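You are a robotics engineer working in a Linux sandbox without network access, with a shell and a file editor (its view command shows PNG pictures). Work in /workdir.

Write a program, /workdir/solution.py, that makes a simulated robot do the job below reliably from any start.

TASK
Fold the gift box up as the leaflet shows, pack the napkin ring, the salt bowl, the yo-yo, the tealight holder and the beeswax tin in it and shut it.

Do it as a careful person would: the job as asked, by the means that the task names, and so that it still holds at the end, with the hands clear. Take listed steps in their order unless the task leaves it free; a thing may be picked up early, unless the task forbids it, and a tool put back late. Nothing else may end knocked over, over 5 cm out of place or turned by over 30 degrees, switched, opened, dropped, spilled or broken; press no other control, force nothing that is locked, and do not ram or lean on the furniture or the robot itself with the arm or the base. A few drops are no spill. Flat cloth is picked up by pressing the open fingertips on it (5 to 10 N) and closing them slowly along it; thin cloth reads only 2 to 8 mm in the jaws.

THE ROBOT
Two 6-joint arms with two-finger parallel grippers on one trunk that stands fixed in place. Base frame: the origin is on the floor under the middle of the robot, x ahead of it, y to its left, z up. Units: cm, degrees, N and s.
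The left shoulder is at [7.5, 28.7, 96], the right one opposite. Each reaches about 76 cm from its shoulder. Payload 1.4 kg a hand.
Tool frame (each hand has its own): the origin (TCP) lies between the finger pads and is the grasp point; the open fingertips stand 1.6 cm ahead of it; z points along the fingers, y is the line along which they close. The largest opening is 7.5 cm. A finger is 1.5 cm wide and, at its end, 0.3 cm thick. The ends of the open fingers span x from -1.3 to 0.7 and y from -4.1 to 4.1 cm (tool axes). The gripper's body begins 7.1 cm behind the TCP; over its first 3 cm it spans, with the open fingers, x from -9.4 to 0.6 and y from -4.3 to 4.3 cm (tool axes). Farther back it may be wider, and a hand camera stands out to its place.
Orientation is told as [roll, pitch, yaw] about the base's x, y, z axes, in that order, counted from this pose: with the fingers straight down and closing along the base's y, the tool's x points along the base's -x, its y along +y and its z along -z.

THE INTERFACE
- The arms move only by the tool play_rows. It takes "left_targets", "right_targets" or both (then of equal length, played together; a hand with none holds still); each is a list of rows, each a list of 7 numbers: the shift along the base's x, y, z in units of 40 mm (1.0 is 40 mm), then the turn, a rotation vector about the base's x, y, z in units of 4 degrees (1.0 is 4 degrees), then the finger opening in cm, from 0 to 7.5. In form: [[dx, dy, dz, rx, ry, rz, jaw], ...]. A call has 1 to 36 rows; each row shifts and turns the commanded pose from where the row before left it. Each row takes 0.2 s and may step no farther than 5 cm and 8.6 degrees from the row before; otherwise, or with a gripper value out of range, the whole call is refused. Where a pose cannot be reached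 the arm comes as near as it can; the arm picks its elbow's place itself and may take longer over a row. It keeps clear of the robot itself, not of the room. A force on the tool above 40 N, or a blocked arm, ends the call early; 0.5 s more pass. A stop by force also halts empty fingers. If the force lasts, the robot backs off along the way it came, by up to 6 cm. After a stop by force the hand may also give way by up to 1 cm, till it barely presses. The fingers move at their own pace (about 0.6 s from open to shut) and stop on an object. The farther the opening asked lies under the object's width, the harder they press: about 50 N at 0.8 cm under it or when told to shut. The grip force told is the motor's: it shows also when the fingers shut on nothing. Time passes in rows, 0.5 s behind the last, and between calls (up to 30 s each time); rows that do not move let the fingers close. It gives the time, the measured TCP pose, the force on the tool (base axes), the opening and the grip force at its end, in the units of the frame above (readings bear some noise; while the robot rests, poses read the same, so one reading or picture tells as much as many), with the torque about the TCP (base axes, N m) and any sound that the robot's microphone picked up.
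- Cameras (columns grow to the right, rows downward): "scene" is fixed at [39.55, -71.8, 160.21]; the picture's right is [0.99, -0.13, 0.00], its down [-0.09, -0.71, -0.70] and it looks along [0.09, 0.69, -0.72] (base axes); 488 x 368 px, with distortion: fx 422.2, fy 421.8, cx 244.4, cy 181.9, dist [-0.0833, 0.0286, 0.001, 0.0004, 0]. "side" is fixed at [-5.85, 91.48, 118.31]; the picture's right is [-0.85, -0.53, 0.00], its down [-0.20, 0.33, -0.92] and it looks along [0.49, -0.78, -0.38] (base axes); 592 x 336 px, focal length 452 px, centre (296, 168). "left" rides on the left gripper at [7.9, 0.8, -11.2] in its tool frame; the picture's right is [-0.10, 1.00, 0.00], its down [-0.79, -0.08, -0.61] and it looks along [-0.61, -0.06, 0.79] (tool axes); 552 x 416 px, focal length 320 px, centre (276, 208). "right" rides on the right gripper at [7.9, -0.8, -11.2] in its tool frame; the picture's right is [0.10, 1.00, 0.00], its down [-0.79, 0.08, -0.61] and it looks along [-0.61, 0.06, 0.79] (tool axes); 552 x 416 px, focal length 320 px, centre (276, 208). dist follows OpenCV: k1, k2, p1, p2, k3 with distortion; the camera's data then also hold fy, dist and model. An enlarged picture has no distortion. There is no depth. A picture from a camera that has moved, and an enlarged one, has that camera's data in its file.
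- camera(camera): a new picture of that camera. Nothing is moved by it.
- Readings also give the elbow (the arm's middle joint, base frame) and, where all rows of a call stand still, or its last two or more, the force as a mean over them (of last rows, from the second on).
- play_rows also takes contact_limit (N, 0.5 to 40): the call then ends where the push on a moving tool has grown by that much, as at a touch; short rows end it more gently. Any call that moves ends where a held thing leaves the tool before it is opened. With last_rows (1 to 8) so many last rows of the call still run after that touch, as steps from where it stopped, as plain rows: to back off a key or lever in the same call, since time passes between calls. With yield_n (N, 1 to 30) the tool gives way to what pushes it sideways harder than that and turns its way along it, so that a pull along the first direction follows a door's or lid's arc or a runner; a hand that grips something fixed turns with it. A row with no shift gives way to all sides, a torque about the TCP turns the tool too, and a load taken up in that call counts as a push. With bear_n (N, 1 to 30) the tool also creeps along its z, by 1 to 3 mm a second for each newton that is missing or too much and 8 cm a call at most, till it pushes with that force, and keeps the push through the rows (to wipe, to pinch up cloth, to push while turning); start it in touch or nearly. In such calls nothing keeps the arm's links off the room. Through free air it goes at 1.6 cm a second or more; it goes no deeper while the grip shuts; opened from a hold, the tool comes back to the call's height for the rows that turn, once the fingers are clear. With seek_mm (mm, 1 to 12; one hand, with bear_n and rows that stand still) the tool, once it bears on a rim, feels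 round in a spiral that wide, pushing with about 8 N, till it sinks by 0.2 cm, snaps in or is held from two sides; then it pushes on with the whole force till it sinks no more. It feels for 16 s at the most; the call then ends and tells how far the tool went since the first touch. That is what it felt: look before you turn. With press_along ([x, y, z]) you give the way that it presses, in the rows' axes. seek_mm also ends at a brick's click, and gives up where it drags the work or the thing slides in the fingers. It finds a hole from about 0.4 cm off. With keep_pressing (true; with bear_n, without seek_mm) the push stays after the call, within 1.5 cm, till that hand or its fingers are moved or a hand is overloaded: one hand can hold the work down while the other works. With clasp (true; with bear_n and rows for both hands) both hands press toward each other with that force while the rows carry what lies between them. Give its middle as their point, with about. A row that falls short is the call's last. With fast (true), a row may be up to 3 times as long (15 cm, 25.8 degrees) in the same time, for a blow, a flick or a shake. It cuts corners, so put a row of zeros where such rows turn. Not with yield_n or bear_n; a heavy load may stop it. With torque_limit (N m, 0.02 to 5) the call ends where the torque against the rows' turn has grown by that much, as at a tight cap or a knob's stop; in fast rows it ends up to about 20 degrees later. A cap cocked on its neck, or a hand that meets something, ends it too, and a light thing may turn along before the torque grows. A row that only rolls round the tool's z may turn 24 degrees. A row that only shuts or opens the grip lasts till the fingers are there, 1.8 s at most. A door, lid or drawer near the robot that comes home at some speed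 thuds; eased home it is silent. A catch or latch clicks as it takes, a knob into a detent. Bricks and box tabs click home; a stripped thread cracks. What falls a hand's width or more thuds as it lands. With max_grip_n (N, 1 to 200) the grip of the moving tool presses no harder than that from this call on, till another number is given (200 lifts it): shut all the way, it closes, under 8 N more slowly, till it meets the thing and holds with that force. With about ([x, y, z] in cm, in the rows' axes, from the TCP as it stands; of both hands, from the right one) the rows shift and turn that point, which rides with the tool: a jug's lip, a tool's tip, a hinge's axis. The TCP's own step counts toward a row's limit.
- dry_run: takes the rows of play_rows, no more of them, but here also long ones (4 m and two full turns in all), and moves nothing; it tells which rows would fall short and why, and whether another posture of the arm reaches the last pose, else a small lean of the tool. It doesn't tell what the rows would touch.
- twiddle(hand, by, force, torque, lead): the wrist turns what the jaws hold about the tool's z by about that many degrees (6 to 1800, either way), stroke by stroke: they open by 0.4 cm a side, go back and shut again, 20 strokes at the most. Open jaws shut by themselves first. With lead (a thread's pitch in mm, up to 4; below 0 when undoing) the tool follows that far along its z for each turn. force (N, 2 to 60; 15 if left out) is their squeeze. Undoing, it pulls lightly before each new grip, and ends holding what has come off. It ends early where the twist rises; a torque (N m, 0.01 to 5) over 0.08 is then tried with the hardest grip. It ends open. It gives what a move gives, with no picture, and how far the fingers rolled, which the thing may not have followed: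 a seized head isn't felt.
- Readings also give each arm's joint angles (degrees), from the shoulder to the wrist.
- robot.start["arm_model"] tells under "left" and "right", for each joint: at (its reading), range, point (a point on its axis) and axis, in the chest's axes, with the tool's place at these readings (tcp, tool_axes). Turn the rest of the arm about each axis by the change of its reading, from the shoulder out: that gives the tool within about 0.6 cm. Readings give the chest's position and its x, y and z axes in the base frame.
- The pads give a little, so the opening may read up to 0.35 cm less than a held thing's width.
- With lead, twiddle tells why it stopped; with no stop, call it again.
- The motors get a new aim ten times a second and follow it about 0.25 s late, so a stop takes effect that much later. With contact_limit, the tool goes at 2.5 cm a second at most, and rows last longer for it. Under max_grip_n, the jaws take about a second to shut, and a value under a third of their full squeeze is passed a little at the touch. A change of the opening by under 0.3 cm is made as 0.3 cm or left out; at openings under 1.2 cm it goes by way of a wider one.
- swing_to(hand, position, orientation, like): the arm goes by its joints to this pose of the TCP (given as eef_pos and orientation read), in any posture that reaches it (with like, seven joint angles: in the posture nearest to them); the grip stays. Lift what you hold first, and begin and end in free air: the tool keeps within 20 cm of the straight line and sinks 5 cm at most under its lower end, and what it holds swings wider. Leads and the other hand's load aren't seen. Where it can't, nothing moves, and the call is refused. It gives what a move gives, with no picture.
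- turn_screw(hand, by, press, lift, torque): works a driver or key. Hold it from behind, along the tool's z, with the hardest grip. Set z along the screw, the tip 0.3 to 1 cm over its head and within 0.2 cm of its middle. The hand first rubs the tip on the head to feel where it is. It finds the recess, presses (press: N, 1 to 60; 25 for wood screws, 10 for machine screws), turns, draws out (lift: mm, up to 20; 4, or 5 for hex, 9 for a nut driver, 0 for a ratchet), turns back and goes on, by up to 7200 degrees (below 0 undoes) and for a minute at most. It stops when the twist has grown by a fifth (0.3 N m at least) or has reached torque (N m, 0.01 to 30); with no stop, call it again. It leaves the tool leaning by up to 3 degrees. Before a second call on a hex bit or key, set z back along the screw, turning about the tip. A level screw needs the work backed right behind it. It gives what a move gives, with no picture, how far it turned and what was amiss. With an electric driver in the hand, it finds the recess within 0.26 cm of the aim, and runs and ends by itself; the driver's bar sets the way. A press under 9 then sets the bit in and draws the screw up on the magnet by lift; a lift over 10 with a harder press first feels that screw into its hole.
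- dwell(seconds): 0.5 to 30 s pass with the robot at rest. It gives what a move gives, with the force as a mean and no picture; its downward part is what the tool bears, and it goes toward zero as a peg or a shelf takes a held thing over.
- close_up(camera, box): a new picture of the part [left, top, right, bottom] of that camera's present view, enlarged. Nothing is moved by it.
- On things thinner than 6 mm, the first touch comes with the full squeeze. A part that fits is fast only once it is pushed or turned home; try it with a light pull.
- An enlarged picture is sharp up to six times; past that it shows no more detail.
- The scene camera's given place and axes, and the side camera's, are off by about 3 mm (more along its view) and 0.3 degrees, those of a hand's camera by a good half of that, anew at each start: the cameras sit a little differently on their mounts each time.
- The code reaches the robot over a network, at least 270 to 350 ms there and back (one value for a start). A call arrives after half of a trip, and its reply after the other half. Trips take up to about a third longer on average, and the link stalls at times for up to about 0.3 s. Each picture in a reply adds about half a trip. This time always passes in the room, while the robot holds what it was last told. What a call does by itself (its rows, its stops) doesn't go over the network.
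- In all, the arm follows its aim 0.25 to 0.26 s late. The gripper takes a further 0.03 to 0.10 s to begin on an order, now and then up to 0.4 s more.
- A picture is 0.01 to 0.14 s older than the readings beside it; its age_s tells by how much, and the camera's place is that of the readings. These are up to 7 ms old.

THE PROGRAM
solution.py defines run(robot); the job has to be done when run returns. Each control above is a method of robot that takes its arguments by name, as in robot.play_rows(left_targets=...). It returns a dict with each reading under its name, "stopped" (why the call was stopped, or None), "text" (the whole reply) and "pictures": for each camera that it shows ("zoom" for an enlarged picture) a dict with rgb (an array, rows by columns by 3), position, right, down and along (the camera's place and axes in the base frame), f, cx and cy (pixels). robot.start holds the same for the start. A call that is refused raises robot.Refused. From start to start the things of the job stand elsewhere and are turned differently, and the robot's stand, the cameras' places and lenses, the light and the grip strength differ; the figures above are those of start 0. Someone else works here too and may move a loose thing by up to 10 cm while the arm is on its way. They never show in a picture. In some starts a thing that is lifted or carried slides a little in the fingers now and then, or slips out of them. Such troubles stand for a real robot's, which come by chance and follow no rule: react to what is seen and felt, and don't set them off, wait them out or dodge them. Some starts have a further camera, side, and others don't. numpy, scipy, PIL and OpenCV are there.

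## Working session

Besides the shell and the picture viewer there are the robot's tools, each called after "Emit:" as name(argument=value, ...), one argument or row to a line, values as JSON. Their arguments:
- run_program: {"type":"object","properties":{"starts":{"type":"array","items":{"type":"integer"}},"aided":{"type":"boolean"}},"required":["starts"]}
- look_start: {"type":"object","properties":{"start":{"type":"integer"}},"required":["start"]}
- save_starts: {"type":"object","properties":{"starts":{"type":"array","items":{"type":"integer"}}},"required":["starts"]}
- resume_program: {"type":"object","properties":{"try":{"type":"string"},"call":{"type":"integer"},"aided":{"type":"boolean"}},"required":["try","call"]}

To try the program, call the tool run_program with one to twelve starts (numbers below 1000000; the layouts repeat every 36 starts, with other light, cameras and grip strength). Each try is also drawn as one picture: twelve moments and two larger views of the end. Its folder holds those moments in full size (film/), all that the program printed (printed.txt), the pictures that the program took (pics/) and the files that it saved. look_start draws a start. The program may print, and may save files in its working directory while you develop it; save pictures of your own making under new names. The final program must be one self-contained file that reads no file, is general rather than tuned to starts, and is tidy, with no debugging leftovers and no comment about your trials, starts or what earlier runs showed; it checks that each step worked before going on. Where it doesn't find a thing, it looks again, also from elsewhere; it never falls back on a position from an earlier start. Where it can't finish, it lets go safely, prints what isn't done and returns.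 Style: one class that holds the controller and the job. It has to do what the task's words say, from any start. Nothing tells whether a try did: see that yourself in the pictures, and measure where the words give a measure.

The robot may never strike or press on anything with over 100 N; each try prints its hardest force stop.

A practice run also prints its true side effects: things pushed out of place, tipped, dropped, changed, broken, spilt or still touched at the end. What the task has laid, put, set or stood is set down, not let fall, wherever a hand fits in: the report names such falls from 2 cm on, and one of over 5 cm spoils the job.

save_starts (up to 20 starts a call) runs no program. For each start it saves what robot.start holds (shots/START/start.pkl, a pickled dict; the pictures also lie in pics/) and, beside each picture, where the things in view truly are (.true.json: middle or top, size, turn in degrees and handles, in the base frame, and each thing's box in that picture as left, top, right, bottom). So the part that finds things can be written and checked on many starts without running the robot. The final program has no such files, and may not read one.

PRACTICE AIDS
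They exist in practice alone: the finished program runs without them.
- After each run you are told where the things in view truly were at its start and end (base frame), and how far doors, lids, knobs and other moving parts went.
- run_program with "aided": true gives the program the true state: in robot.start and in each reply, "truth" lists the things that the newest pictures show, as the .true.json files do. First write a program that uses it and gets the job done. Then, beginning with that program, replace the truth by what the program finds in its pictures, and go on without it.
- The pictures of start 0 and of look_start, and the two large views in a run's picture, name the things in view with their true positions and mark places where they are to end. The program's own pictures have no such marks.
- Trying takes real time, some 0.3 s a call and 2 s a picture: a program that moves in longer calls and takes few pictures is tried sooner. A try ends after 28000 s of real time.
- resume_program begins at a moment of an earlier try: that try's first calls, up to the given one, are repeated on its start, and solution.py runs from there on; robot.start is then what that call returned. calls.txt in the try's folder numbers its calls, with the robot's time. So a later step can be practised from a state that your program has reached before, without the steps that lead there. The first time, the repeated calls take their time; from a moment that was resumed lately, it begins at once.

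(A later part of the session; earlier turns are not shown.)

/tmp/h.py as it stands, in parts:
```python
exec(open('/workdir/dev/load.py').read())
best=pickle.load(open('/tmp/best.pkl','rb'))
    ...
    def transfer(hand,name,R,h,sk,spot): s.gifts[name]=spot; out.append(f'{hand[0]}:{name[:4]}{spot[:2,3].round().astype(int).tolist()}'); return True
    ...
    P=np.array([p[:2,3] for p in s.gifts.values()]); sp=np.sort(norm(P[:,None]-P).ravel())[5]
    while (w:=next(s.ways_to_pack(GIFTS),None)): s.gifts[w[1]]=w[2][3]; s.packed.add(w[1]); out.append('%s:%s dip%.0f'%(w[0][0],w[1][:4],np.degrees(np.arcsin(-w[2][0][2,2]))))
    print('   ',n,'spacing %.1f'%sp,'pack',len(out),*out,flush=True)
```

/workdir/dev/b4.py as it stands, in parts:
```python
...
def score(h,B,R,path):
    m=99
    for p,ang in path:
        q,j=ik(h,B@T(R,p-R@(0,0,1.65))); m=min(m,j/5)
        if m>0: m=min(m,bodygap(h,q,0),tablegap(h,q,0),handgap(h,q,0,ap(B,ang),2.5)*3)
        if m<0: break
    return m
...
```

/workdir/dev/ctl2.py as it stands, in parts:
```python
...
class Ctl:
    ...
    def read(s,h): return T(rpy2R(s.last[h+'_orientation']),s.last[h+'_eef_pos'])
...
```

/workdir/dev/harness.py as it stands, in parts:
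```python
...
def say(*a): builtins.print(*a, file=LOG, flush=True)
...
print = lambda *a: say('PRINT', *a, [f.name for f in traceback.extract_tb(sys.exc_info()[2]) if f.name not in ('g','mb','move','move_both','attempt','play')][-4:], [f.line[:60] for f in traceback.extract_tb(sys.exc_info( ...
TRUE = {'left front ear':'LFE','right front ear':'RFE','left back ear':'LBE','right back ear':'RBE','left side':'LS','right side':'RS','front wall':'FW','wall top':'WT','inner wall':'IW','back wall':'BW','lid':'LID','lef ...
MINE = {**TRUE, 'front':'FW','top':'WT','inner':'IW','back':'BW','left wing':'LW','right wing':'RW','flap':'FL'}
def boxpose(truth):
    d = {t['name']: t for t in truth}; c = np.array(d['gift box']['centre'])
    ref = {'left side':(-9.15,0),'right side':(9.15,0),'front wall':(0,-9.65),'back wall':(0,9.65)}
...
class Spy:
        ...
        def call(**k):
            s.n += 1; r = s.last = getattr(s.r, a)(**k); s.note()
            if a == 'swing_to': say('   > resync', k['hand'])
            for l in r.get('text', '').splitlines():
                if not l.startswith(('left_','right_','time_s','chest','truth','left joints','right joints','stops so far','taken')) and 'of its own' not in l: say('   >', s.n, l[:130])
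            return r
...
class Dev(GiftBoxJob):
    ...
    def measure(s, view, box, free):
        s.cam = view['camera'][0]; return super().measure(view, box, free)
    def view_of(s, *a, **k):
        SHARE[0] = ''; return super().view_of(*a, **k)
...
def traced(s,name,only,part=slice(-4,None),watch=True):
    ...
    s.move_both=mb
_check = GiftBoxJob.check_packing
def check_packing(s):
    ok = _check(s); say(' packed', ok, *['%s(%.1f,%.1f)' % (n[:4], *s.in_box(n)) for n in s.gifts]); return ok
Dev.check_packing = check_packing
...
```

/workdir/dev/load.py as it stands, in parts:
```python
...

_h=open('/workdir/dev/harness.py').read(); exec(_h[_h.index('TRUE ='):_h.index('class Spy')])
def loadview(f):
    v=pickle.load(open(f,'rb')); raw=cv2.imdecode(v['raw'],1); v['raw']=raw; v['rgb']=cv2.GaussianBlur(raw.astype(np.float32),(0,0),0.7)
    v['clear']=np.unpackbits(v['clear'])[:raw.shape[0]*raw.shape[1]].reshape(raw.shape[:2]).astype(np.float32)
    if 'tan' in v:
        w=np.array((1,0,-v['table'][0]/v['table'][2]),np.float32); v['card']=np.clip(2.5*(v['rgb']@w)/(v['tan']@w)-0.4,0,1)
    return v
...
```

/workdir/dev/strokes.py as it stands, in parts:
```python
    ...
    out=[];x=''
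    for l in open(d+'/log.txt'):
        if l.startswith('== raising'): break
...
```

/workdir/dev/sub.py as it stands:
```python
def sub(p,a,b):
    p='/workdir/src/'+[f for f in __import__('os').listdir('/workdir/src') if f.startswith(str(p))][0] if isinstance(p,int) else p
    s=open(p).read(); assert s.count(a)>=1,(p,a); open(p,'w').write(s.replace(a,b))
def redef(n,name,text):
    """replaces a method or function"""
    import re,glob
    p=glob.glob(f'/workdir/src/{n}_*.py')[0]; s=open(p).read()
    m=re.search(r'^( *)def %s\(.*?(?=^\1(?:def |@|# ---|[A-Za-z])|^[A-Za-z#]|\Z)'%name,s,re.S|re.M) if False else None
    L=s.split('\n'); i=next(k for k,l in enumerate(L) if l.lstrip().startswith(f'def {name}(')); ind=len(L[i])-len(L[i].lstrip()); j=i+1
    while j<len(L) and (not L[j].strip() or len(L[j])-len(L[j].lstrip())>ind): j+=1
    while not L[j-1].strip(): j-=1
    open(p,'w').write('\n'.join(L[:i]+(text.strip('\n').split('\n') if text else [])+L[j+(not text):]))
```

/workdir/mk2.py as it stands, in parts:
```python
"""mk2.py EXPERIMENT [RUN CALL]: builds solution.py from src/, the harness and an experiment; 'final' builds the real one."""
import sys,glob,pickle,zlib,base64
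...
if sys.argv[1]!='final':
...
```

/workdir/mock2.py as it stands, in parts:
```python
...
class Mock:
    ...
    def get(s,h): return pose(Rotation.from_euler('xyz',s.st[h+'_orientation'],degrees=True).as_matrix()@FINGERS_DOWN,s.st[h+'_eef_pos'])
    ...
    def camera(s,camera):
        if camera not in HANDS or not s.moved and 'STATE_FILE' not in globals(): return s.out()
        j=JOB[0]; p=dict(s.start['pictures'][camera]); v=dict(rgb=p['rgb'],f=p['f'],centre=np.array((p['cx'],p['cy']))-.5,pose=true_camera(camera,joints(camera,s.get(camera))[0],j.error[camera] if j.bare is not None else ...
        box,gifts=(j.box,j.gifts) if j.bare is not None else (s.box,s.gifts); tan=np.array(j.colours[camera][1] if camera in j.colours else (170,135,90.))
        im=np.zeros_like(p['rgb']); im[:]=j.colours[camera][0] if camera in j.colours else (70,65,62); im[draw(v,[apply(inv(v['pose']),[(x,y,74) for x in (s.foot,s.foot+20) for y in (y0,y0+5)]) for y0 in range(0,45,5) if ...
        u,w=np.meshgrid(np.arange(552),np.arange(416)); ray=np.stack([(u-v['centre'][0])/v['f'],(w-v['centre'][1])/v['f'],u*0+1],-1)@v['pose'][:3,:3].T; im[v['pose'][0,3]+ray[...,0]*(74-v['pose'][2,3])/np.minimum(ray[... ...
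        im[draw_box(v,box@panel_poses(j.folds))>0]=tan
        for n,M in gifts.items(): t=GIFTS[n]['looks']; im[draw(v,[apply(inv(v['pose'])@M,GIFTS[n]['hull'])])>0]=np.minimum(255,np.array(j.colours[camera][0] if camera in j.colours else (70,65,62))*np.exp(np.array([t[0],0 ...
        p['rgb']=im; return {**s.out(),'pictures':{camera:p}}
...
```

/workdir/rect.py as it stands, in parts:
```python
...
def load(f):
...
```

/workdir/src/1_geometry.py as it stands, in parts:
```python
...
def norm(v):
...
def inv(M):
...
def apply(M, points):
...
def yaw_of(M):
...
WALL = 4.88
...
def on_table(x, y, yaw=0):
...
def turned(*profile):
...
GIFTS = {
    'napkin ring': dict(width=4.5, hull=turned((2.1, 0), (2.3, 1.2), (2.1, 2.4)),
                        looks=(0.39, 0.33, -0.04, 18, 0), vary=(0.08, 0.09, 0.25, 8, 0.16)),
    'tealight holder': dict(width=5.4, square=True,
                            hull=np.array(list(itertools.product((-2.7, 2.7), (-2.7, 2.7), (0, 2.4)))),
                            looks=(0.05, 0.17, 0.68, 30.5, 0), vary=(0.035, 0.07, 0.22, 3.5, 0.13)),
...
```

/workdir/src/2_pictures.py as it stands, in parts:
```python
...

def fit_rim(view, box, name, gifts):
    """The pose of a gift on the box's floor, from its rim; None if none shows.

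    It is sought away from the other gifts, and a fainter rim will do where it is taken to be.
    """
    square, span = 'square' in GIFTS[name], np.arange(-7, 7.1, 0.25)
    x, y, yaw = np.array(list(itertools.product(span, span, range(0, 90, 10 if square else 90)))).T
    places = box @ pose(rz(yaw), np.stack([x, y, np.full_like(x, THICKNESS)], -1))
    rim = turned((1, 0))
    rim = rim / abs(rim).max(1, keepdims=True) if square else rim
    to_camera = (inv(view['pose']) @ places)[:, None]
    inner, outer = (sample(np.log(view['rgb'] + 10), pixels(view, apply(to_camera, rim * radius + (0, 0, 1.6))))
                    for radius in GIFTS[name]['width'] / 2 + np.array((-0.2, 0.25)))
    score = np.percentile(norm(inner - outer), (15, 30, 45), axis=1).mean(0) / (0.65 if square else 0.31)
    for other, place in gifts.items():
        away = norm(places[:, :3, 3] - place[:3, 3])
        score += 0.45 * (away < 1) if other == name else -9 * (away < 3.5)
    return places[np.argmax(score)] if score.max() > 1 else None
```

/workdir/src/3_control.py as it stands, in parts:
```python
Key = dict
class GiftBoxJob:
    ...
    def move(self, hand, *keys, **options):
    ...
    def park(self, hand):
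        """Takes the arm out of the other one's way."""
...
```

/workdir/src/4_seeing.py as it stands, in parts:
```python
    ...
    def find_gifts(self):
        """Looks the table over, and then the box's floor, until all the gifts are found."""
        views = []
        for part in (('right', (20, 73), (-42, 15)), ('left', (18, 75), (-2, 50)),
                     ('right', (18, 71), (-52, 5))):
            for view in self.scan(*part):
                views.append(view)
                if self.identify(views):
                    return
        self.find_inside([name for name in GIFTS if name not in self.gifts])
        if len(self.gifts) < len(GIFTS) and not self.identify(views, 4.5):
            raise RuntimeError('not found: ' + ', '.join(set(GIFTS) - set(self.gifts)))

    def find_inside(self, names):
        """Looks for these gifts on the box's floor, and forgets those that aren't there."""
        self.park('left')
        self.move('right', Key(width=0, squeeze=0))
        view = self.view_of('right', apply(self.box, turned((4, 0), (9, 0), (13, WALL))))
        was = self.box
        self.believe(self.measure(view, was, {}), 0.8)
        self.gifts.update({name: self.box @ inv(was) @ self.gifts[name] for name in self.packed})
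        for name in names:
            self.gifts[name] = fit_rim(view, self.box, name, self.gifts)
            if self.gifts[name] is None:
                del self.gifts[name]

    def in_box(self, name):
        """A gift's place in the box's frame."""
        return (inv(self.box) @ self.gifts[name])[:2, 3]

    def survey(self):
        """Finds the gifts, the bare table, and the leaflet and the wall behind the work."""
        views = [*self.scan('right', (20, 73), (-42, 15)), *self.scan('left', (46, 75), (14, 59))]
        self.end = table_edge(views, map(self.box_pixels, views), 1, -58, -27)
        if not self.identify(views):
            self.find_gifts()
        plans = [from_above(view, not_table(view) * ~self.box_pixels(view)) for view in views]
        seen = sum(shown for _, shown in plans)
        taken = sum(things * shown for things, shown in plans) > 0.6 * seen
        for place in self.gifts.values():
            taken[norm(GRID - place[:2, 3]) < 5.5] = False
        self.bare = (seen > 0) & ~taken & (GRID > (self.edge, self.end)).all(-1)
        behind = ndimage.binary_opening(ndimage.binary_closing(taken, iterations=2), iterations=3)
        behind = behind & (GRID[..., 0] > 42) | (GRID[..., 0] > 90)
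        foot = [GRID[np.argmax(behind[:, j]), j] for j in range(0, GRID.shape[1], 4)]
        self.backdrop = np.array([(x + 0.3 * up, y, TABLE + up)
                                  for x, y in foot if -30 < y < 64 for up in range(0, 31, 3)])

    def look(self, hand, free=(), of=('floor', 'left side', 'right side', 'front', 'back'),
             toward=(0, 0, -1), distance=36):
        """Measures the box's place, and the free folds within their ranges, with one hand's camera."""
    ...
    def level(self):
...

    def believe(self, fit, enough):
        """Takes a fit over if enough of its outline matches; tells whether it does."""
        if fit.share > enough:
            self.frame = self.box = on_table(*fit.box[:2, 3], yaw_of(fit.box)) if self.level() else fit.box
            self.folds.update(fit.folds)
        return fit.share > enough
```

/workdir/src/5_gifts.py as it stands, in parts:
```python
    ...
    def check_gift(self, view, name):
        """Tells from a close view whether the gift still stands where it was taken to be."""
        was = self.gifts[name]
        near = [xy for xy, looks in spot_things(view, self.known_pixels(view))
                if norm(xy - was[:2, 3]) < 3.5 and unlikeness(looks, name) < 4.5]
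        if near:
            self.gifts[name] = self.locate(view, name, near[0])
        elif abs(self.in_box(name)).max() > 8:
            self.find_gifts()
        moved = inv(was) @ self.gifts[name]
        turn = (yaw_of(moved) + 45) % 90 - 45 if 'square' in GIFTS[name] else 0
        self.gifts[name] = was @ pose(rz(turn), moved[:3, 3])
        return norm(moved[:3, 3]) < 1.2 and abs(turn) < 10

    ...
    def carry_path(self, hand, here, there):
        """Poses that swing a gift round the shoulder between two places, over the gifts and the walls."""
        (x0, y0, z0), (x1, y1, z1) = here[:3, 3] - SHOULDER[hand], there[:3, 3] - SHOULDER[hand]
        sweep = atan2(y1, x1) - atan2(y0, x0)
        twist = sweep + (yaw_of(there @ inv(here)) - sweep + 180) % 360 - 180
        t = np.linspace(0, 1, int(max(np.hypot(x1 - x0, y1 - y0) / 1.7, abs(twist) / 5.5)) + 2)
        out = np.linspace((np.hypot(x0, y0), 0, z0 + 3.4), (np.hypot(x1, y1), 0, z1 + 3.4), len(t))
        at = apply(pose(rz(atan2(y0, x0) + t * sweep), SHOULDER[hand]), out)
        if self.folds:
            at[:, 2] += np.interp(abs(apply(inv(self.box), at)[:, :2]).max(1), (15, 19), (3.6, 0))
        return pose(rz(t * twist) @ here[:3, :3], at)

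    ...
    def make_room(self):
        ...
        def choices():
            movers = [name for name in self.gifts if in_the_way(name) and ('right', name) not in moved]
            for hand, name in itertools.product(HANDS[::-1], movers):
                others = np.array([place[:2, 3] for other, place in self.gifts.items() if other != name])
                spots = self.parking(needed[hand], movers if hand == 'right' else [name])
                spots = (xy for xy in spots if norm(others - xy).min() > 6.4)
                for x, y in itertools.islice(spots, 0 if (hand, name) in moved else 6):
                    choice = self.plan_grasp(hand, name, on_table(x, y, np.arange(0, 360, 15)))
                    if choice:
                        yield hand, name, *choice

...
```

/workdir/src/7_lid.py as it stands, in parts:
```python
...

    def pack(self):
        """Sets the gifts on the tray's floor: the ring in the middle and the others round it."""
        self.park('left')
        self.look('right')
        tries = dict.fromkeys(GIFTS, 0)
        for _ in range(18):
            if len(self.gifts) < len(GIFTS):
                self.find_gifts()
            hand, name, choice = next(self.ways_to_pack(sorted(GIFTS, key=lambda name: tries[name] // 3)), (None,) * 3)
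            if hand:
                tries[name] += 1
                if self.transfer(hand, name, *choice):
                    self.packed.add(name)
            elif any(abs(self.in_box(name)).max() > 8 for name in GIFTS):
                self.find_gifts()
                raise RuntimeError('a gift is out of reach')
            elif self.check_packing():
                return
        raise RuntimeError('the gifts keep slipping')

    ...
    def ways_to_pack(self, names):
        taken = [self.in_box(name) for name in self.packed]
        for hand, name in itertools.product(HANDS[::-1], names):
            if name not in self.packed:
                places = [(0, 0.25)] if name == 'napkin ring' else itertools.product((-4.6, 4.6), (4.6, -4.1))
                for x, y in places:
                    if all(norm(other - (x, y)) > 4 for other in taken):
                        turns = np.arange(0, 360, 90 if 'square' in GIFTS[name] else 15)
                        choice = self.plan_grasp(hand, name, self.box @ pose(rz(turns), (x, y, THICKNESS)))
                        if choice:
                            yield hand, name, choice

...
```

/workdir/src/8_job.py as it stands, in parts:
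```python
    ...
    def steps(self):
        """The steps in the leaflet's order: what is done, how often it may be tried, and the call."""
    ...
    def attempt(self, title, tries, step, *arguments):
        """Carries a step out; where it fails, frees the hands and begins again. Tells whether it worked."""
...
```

View /workdir/pics/m.png

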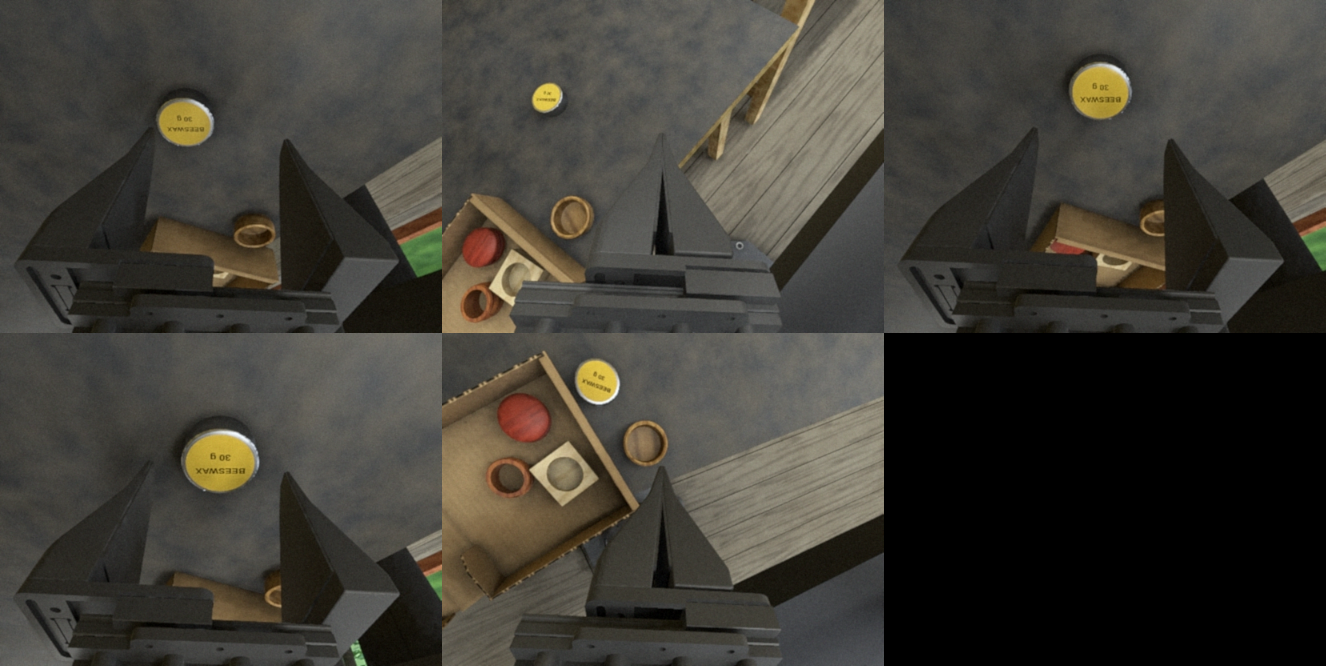

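```bash
cd /workdir && cp -r src /tmp/src118 && cat > /tmp/e.py <<'E'
exec(open('/workdir/dev/sub.py').read())
redef(4,'find_inside','''
    def find_inside(self, names):
        """Measures the box's place, looks for these gifts on its floor, and forgets those that aren't there."""
        self.park('left')
        self.move('right', Key(width=0, squeeze=0))
        for _ in range(2):
            was, view = self.box, self.view_of('right', apply(self.box, turned((4, 0), (9, 0), (13, WALL))))
            if not self.believe(self.measure(view, was, {}), 0.8):
                self.look('right')
            if norm((self.box - was)[:3, 3]) < 3:
                break
        for name in names:
            outside = name in self.gifts and not self.inside(name)
            self.gifts[name] = fit_rim(view, self.box, name, self.gifts)
            if outside or self.gifts[name] is None:
                del self.gifts[name]
''')
sub(4,'''    def survey(self):''','''    def inside(self, name):
        return abs(self.in_box(name)).max() < 8

    def survey(self):''')
redef(4,'believe','''
    def believe(self, fit, enough):
        """Takes a fit over if enough of its outline matches; tells whether it does."""
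        if fit.share > enough:
            box = on_table(*fit.box[:2, 3], yaw_of(fit.box)) if self.level() else fit.box
            self.gifts.update({name: box @ inv(self.box) @ self.gifts[name] for name in self.packed})
            self.frame = self.box = box
            self.folds.update(fit.folds)
        return fit.share > enough
''')
sub(5,"elif abs(self.in_box(name)).max() > 8:","elif not self.inside(name):")
redef(7,'pack','''
    def pack(self):
        """Sets the gifts on the tray's floor: the ring in the middle and the others round it."""
        tries, arrived = dict.fromkeys(GIFTS, 0), []
        for _ in range(18):
            self.check_packing(arrived)
            if len(self.gifts) < len(GIFTS):
                self.find_gifts()
            way = next(self.ways_to_pack(sorted(GIFTS, key=lambda name: tries[name] // 3)), None)
            if way:
                tries[way[1]] += 1
                arrived = [way[1]] if self.transfer(*way) else []
            elif all(map(self.inside, GIFTS)):
                return
            else:
                self.find_gifts()
                raise RuntimeError('a gift is out of reach')
        raise RuntimeError('the gifts keep slipping')
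''')
redef(7,'check_packing','''
    def check_packing(self, arrived):
        """Looks whether the gifts lie where they were set down; those that don't are to be packed anew."""
        meant = {name: self.in_box(name) for name in GIFTS if name in (*self.packed, *arrived)}
        self.find_inside(meant)
        self.packed = {name for name, xy in meant.items()
                       if name in self.gifts and abs(self.in_box(name) - xy).max() < 1.4}
''')
sub(7,"yield hand, name, choice","yield hand, name, *choice")
sub(5,"z0 + 3.4), (np.hypot(x1, y1), 0, z1 + 3.4)","z0 + 5.5), (np.hypot(x1, y1), 0, z1 + 5.5)")
sub('/workdir/dev/harness.py',"""def check_packing(s):
    ok = _check(s); say(' packed', ok, *['%s(%.1f,%.1f)' % (n[:4], *s.in_box(n)) for n in s.gifts]); return ok""","""def check_packing(s, arrived):
    k = len(s.packed) + len(arrived); _check(s, arrived); say(' packed', len(s.packed) == k, *['%s(%.1f,%.1f)' % (n[:4], *s.in_box(n)) for n in s.gifts if s.inside(n)])""")
E
python3 /tmp/e.py; sed -i 's/s.gifts\[w\[1\]\]=w\[2\]\[3\]/s.gifts[w[1]]=w[5]/; s/w\[2\]\[0\]\[2,2\]/w[2][2,2]/' /tmp/h.py
cat > /tmp/j.py <<'E'
exec(open('/workdir/dev/load.py').read())
import re
src=open('/workdir/src/2_pictures.py').read(); exec(src[src.index('def fit_rim'):].replace("return places[np.argmax(score)] if score.max() > 1 else None","return round(float(score.max()),2)"))
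S=[];E=[]
for d in sorted(glob.glob('/workdir/runs/11[578]_*')):
    L=open(d+'/log.txt').read(); m=re.search(r'look (\d+).*\n packed True',L); m0=re.search(r'creasing the lid call.*\n look (\d+)',L)
    if m:
        v=loadview(f'{d}/view_{m[1]}.pkl'); S.append([fit_rim(v,v['box'],k,v['gifts']) for k in GIFTS])
        v=loadview(f'{d}/view_{m0[1]}.pkl'); E.append([fit_rim(v,v['box'],k,{}) for k in GIFTS])
print(len(S),'there',np.min(S,0),np.median(S,0),'empty',np.median(E,0),np.max(E,0))
E
export OMP_NUM_THREADS=1; (python3 /tmp/j.py; python3 /tmp/h.py 27 23 ) & python3 /tmp/h.py 29 30 9 8| cut -c1-150; wait
```

```text
32 there [1.37 2.03 1.43 1.63 2.66] [1.92 2.83 2.43 2.21 3.25] empty [0.42 0.73 0.73 0.72 0.65] [0.77 1.12 1.05 1.05 1.06]
27 32.0 -36.0 r:napk[58, -23] r:teal[48, -28] r:salt[57, -14] r:yo-y[40, -31] r:bees[50, -20] left: []
    27 spacing 8.4 pack 5 r:napk dip75 r:teal dip80 r:salt dip75 r:yo-y dip65 r:bees dip85
23 16.5 -31.0 r:napk[50, -13] r:teal[58, -10] r:salt[43, -18] r:yo-y[56, -19] r:bees[49, -24] left: []
29 32.0 -46.5 r:napk[60, -12] r:teal[50, -26] r:salt[58, -30] left: []
    29 spacing 8.6 pack 5 r:napk dip70 r:teal dip75 r:salt dip80 r:yo-y dip65 r:bees dip85
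30 32.0 -45.5 r:napk[57, -14] r:teal[50, -20] r:salt[58, -23] r:yo-y[54, -31] left: []
    30 spacing 8.5 pack 5 r:napk dip75 r:teal dip75 r:salt dip80 r:yo-y dip65 r:bees dip85
9 27.5 -46.0 r:napk[58, -10] r:teal[46, -20] r:yo-y[53, -25] left: []
    9 spacing 8.3 pack 5 r:napk dip65 r:teal dip75 r:salt dip60 r:yo-y dip65 r:bees dip80
8 17.5 -41.5 r:napk[52, -12] r:teal[60, -14] r:yo-y[54, -20] r:bees[62, -23] left: []
    8 spacing 8.4 pack 5 r:napk dip80 r:teal dip65 r:salt dip90 r:yo-y dip65 r:bees dip65
    23 spacing 8.4 pack 5 r:napk dip80 r:teal dip70 r:salt dip90 r:yo-y dip65 r:bees dip85
```

```bash
cd /workdir && sed -i 's/if score.max() > 1 else None/if score.max() > 1.1 else None/' src/2_pictures.py && sed -i 's/3\*(n in j.packed)/3*(n in j.gifts and j.inside(n))/' mock2.py && cat > dev/g3.py <<'E'
def experiment(robot):
    s=Dev(robot); traced(s,'shut',lambda:['BW','LID','FL'],slice(-6,None))
    m=s.move
    def move(hand,*keys,**o):
        m(hand,*keys,**o)
        if s.carrier and len(keys)>5:
            r=s.robot.camera(camera=hand); cv2.imwrite(f'carry_{s.robot.n}.png',r['pictures'][hand]['rgb'][...,::-1])
            say('carry',s.robot.n,[(t['name'][:4],t['tilt'],t['foot_top_z']) for t in r.get('truth',[]) if t['name'] in GIFTS and t['centre'][2]>77])
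    s.move=move
    for st in list(s.steps())[-2:]:
        if not s.attempt(*st): say('GAVE UP',st[0]); return
    say('DONE',' '.join('%s=%.0f'%x for x in s.robot.ang.items()))
E
python3 mk2.py g3 118_start29 534 && G='PRINT|rror|packed|DONE|GAVE|TIGHT' python3 mock2.py 29
```

```text
 packed True
 packed True napk(0.0,0.2)
 packed True napk(0.0,0.2) teal(-4.7,4.7)
 packed True napk(0.0,0.2) teal(-4.7,4.3) salt(-4.5,-4.0)
 packed True napk(0.0,0.0) teal(-4.7,4.8) salt(-4.5,-3.8) yo-y(4.8,5.0)
 packed True napk(0.0,0.0) teal(-4.8,4.8) salt(-4.5,-3.8) yo-y(4.7,5.0) bees(4.5,-4.0)
DONE WT=86 IW=93 FW=89 RFE=90 LFE=90 RS=89 LS=90 LBE=91 RBE=85
```

Emit:
resume_program(
  try="118_start29",
  call=534,
  aided=true,
)

```text
start 29: the program ran to its end; ended at 2124 s after 143 calls; force stops 1, the hardest at 40 N; side effects: none; picture: runs/119_start29/film.png
truly, at the start (base frame, cm): gift box middle [50.9, 17.3, 74.1], turned 7.0 degrees; napkin ring middle [67.7, -9.9, 75.2], turned 141.0 degrees; gift box inside top [50.9, 17.5, 74.3], turned 7.0 degrees; salt bowl middle [43.6, -7.2, 75.2], turned 149.0 degrees; yo-yo middle [61.2, -22.1, 75.2], turned -106.0 degrees; tealight holder middle [42.3, -21.9, 75.2], turned -86.0 degrees; beeswax tin middle [52.7, -18.5, 75.0], turned 66.0 degrees; gift box left front ear middle [40.8, 3.9, 74.1], turned to -0.0 degrees (shut 90.0, open 0.0); gift box left side middle [39.3, 16.0, 74.1], turned to 0.0 degrees (shut 90.0, open 0.0); gift box left back ear middle [38.0, 28.0, 74.1], turned to 0.0 degrees (shut 90.0, open 0.0); wax pot middle [37.0, -86.0, 76.0], turned -90.0 degrees; gift box front wall middle [52.3, 5.3, 74.1], turned to -0.0 degrees (shut 90.0, open 0.0); gift box wall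 top middle [52.6, 2.5, 74.1], turned to -0.0 degrees (shut 90.0, open 0.0); cork block middle [44.5, -86.0, 75.8], turned -90.0 degrees; gift box inner wall middle [52.9, -0.2, 74.1], turned to 0.0 degrees (shut 90.0, open 0.0); wax brush middle [51.0, -86.0, 77.7], turned -90.0 degrees
truly, at the end (base frame, cm): gift box middle [40.3, 1.1, 74.1], turned 13.0 degrees; napkin ring middle [40.3, 1.2, 75.5], turned 154.0 degrees; gift box inside top [40.3, 1.2, 74.3], turned 13.0 degrees; salt bowl middle [37.2, -3.9, 75.5], turned 163.0 degrees; yo-yo middle [43.8, 6.6, 75.5], turned -80.0 degrees; tealight holder middle [34.9, 4.3, 75.5], turned -77.0 degrees; beeswax tin middle [45.6, -2.0, 75.3], turned 79.0 degrees; gift box left lid wing middle [31.8, -0.5, 77.2], turned to 90.6 degrees (shut 90.0, open 0.0); gift box left side middle [31.4, -1.0, 76.6], turned to 90.1 degrees (shut 90.0, open 0.0); gift box lid middle [40.2, 1.8, 79.1], turned to 92.1 degrees (shut 90.0, open 0.0); gift box left front ear middle [36.4, -9.4, 76.6], turned to 89.6 degrees (shut 90.0, open 0.0); gift box wall top middle [42.4, -8.0, 79.1], turned to 86.2 degrees (shut 90.0, open 0.0); gift box lid flap middle [42.2, -7.2, 77.2], turned to 87.5 degrees (shut 90.0, open 0.0); gift box left back ear middle [32.0, 8.7, 76.6], turned to 89.7 degrees (shut 90.0, open 0.0); gift box inner wall middle [42.3, -7.7, 76.7], turned to 93.0 degrees (shut 90.0, open 0.0); gift box front wall middle [42.5, -8.4, 76.6], turned to 89.4 degrees (shut 90.0, open 0.0)
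truly, parts that move: gift box left front ear turns from 90 (shut) to 0 (open) degrees: -0 at the start, -12 to 145.2 on the way, 89.6 at the end; gift box left side turns from 90 (shut) to 0 (open) degrees: 0 at the start, 0 to 140.3 on the way, 90.1 at the end; gift box left back ear turns from 90 (shut) to 0 (open) degrees: 0 at the start, -11.9 to 156.9 on the way, 89.7 at the end; gift box front wall turns from 90 (shut) to 0 (open) degrees: -0 at the start, -0 to 90.6 on the way, 89.4 at the end; gift box wall top turns from 90 (shut) to 0 (open) degrees: -0 at the start, -0 to 98 on the way, 86.2 at the end; gift box inner wall turns from 90 (shut) to 0 (open) degrees: 0 at the start, 0 to 109.9 on the way, 93 at the end; gift box back wall turns from 90 (shut) to 0 (open) degrees: -0 at the start, -0.2 to 91.1 on the way, 87.4 at the end; gift box left lid wing turns from 90 (shut) to 0 (open) degrees: 0 at the start, 0 to 159.5 on the way, 90.6 at the end
```

```bash
cd /workdir && grep -vE 'below' runs/119_start29/log.txt | cut -c1-150; python3 mont.py 3 440 $(ls runs/119_start29/carry_*.png | head -3)
```

```text
 look 538 r 0.99 (41.1,0.4,15) err0.4,-0.3,0.1 
 packed True
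carry 551 [('napk', 0, [83.4, 85.8])]
 look 557 r 1.00 (41.1,0.3,15) err0.4,-0.3,0.1 
 packed True napk(0.0,1.0)
   > 569 stopped in row 5 (right hand): the held thing left the tool; the commanded pose is now the measured one
carry 572 []
 look 577 r 1.00 (41.1,0.3,15) err0.4,-0.3,0.2 
 packed True napk(0.2,0.8)
carry 590 [('teal', 0, [83.5, 85.9])]
 look 596 r 1.00 (41.2,0.4,15) err0.5,-0.3,0.2 
 packed True napk(-0.3,1.0) teal(-4.8,4.7)
carry 609 [('salt', 0, [83.7, 86.0])]
 look 615 r 1.00 (41.0,0.3,15) err0.3,-0.3,0.2 
 packed True napk(-0.3,0.0) teal(-4.5,4.8) salt(-4.0,-4.0)
carry 628 [('yo-y', 0, [82.5, 85.0])]
 look 634 r 1.00 (41.0,0.3,15) err0.3,-0.3,0.2 
 packed True napk(-0.8,0.0) teal(-4.5,4.8) salt(-4.0,-3.7) yo-y(4.5,4.8)
carry 647 [('bees', 0, [83.5, 85.5])]
 look 653 r 1.00 (41.1,0.3,15) err0.4,-0.4,0.7 
 packed True napk(-0.2,0.5) teal(-4.8,4.8) salt(-4.0,-4.0) yo-y(4.8,4.8) bees(4.2,-4.0)
 look 657 r 1.00 (41.1,0.2,15) err0.3,-0.5,0.0 BW=38/39 LID=7/7
 look 668 r 1.00 (41.0,0.2,15) err0.2,-0.2,-0.1 LID=69/68
 look 677 r 66!FL 0.59!LID!FL!LW 0.62!LID!LW!RW 0.98 (40.5,0.8,13) err0.1,-0.3,-0.3 
shut ?/93/87w0.0F7 ?/93/87w0.0F2 ?/92/89w0.0F5 87/92/88w0.0F0 ?/92/88w0.0F2 ?/92/88w0.0F1
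DONE WT=86 IW=93 FW=89 RFE=90 LFE=90 RS=90 LS=90 LBE=90 RBE=85 RW=96 FL=88 BW=87 LW=91 LID=92
```

```bash
cd /workdir && python3 mk2.py final && wc -l solution.py && python3 -m pyflakes solution.py; grep -n "#" solution.py | head -100
```

```text
2039 solution.py
19:# ---------------------------------------------------------------------------------- geometry
137:# ---------------------------------------------------------------------------------- the arms
144:TIP = 1.35                                   # where the fingertips touch, ahead of the TCP
148:STIFFNESS = np.array([80, 80, 80, 10, 10, 10.0])                 # N m per radian
149:FRICTION_LAG = np.array([0.17, 0.36, 0.27, 0.21, 0.24, 0.24])    # how far each joint trails
152:# Calibration of one arm: 6 joint offsets, 4 sags under gravity, shoulder pose, camera mount.
156:# Capsules round an arm: link, the two ends, radius. The last four are the fingers' edges.
265:# ----------------------------------------------------------------------------------- the box
269:STANDING = 55                                # a side that has come up this far can be handled
348:# --------------------------------------------------------------------------------- the gifts
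354:# For each gift, in the order of packing: its width, the hull of what shows against the table, its
355:# looks and how much they vary. Looks are the logs of red over green, of green over blue and of
356:# green, all taken against the table's colour, the area covered, and how crowded the surroundings are.
375:# ---------------------------------------------------------------------------------- pictures
376:# A view is a dict: rgb, the camera's pose and lens, clear (pixels that no arm hides) and card
377:# (how card-like each pixel is, 0 to 1).
379:CELL = 0.5                                   # the table is mapped on a grid of this pitch
381:ON_TABLE = (3, 3, 0.2, 0.4, 0.4, 8)          # how far the pose of a box that lies flat may be off
523:    # A panel can throw nearly the same silhouette at two angles, so the runners-up are refined too.
663:        self.unsure = set()                  # hands whose commanded pose is known only roughly
679:    # -------------------------------------------------------------------------------- moving
952:    # -------------------------------------------------------------------------------- seeing
1252:    # ----------------------------------------------------------------------- handling the gifts
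1419:    # --------------------------------------------------------------------------- folding the tray
1759:    # ---------------------------------------------------------------------------- folding the lid
1899:    # ------------------------------------------------------------------------ packing and shutting
1994:    # ----------------------------------------------------------------------------------- the job
python3.13: No module named pyflakes
```

```bash
cd /workdir && cat mk2.py && ls runs | tail -5
```

```text
"""mk2.py EXPERIMENT [RUN CALL]: builds solution.py from src/, the harness and an experiment; 'final' builds the real one."""
import sys,glob,pickle,zlib,base64
src=''.join(open(f).read() for f in sorted(glob.glob('/workdir/src/[1-9]*.py')))
if sys.argv[1]!='final':
    st=''
    if len(sys.argv)>2:
        f=glob.glob('/workdir/runs/%s/state_%s.pkl'%(sys.argv[2],sys.argv[3]))[0]; st=base64.b64encode(zlib.compress(pickle.dumps(pickle.load(open(f,'rb'))[0]))).decode(); src+='\nSTATE_FILE=%r\n'%f
    src+='\nSTATE=%r\n'%st+open('/workdir/dev/harness.py').read()+open('/workdir/dev/%s.py'%sys.argv[1]).read()
open('/workdir/solution.py','w').write(src); compile(src,'solution.py','exec')
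118_start59
118_start64
118_start68
118_start71
119_start29
```

```bash
cd /workdir && python3 - <<'E'
import ast,re,collections
s=open('solution.py').read()
t=ast.parse(s)
names=collections.Counter(re.findall(r'[A-Za-z_][A-Za-z_0-9]*',s))
for n in ast.walk(t):
    if isinstance(n,(ast.FunctionDef,ast.ClassDef)) and names[n.name]<2: print('unused def',n.name)
for n in t.body:
    if isinstance(n,ast.Assign):
        for x in ast.walk(n):
            if isinstance(x,ast.Name) and isinstance(x.ctx,ast.Store) and names[x.id]<2: print('unused const',x.id)
    if isinstance(n,(ast.Import,ast.ImportFrom)):
        for a in n.names:
            if names[(a.asname or a.name)]<2: print('unused import',a.name)
for f in ast.walk(t):
    if isinstance(f,ast.FunctionDef):
        st={x.id for x in ast.walk(f) if isinstance(x,ast.Name) and isinstance(x.ctx,ast.Store)}|{a.arg for a in f.args.args}
        ld={x.id for x in ast.walk(f) if isinstance(x,ast.Name) and isinstance(x.ctx,ast.Load)}
        for v in st-ld-{'_','self'}: print('unused local',f.name,v)
print([n.name for n in t.body if isinstance(n,ast.ClassDef)])
E
grep -n "open(\|truth\|pickle\|print(" solution.py; cp solution.py /tmp/final_a.py
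```

```text
unused def run
unused def __init__
['GiftBoxJob']
2022:                print(f'Trouble in {title}: {trouble}')
2033:            print('Not done: ' + ', '.join(step[0] for step in undone))
2035:            print('The box is folded, packed and shut.')
```

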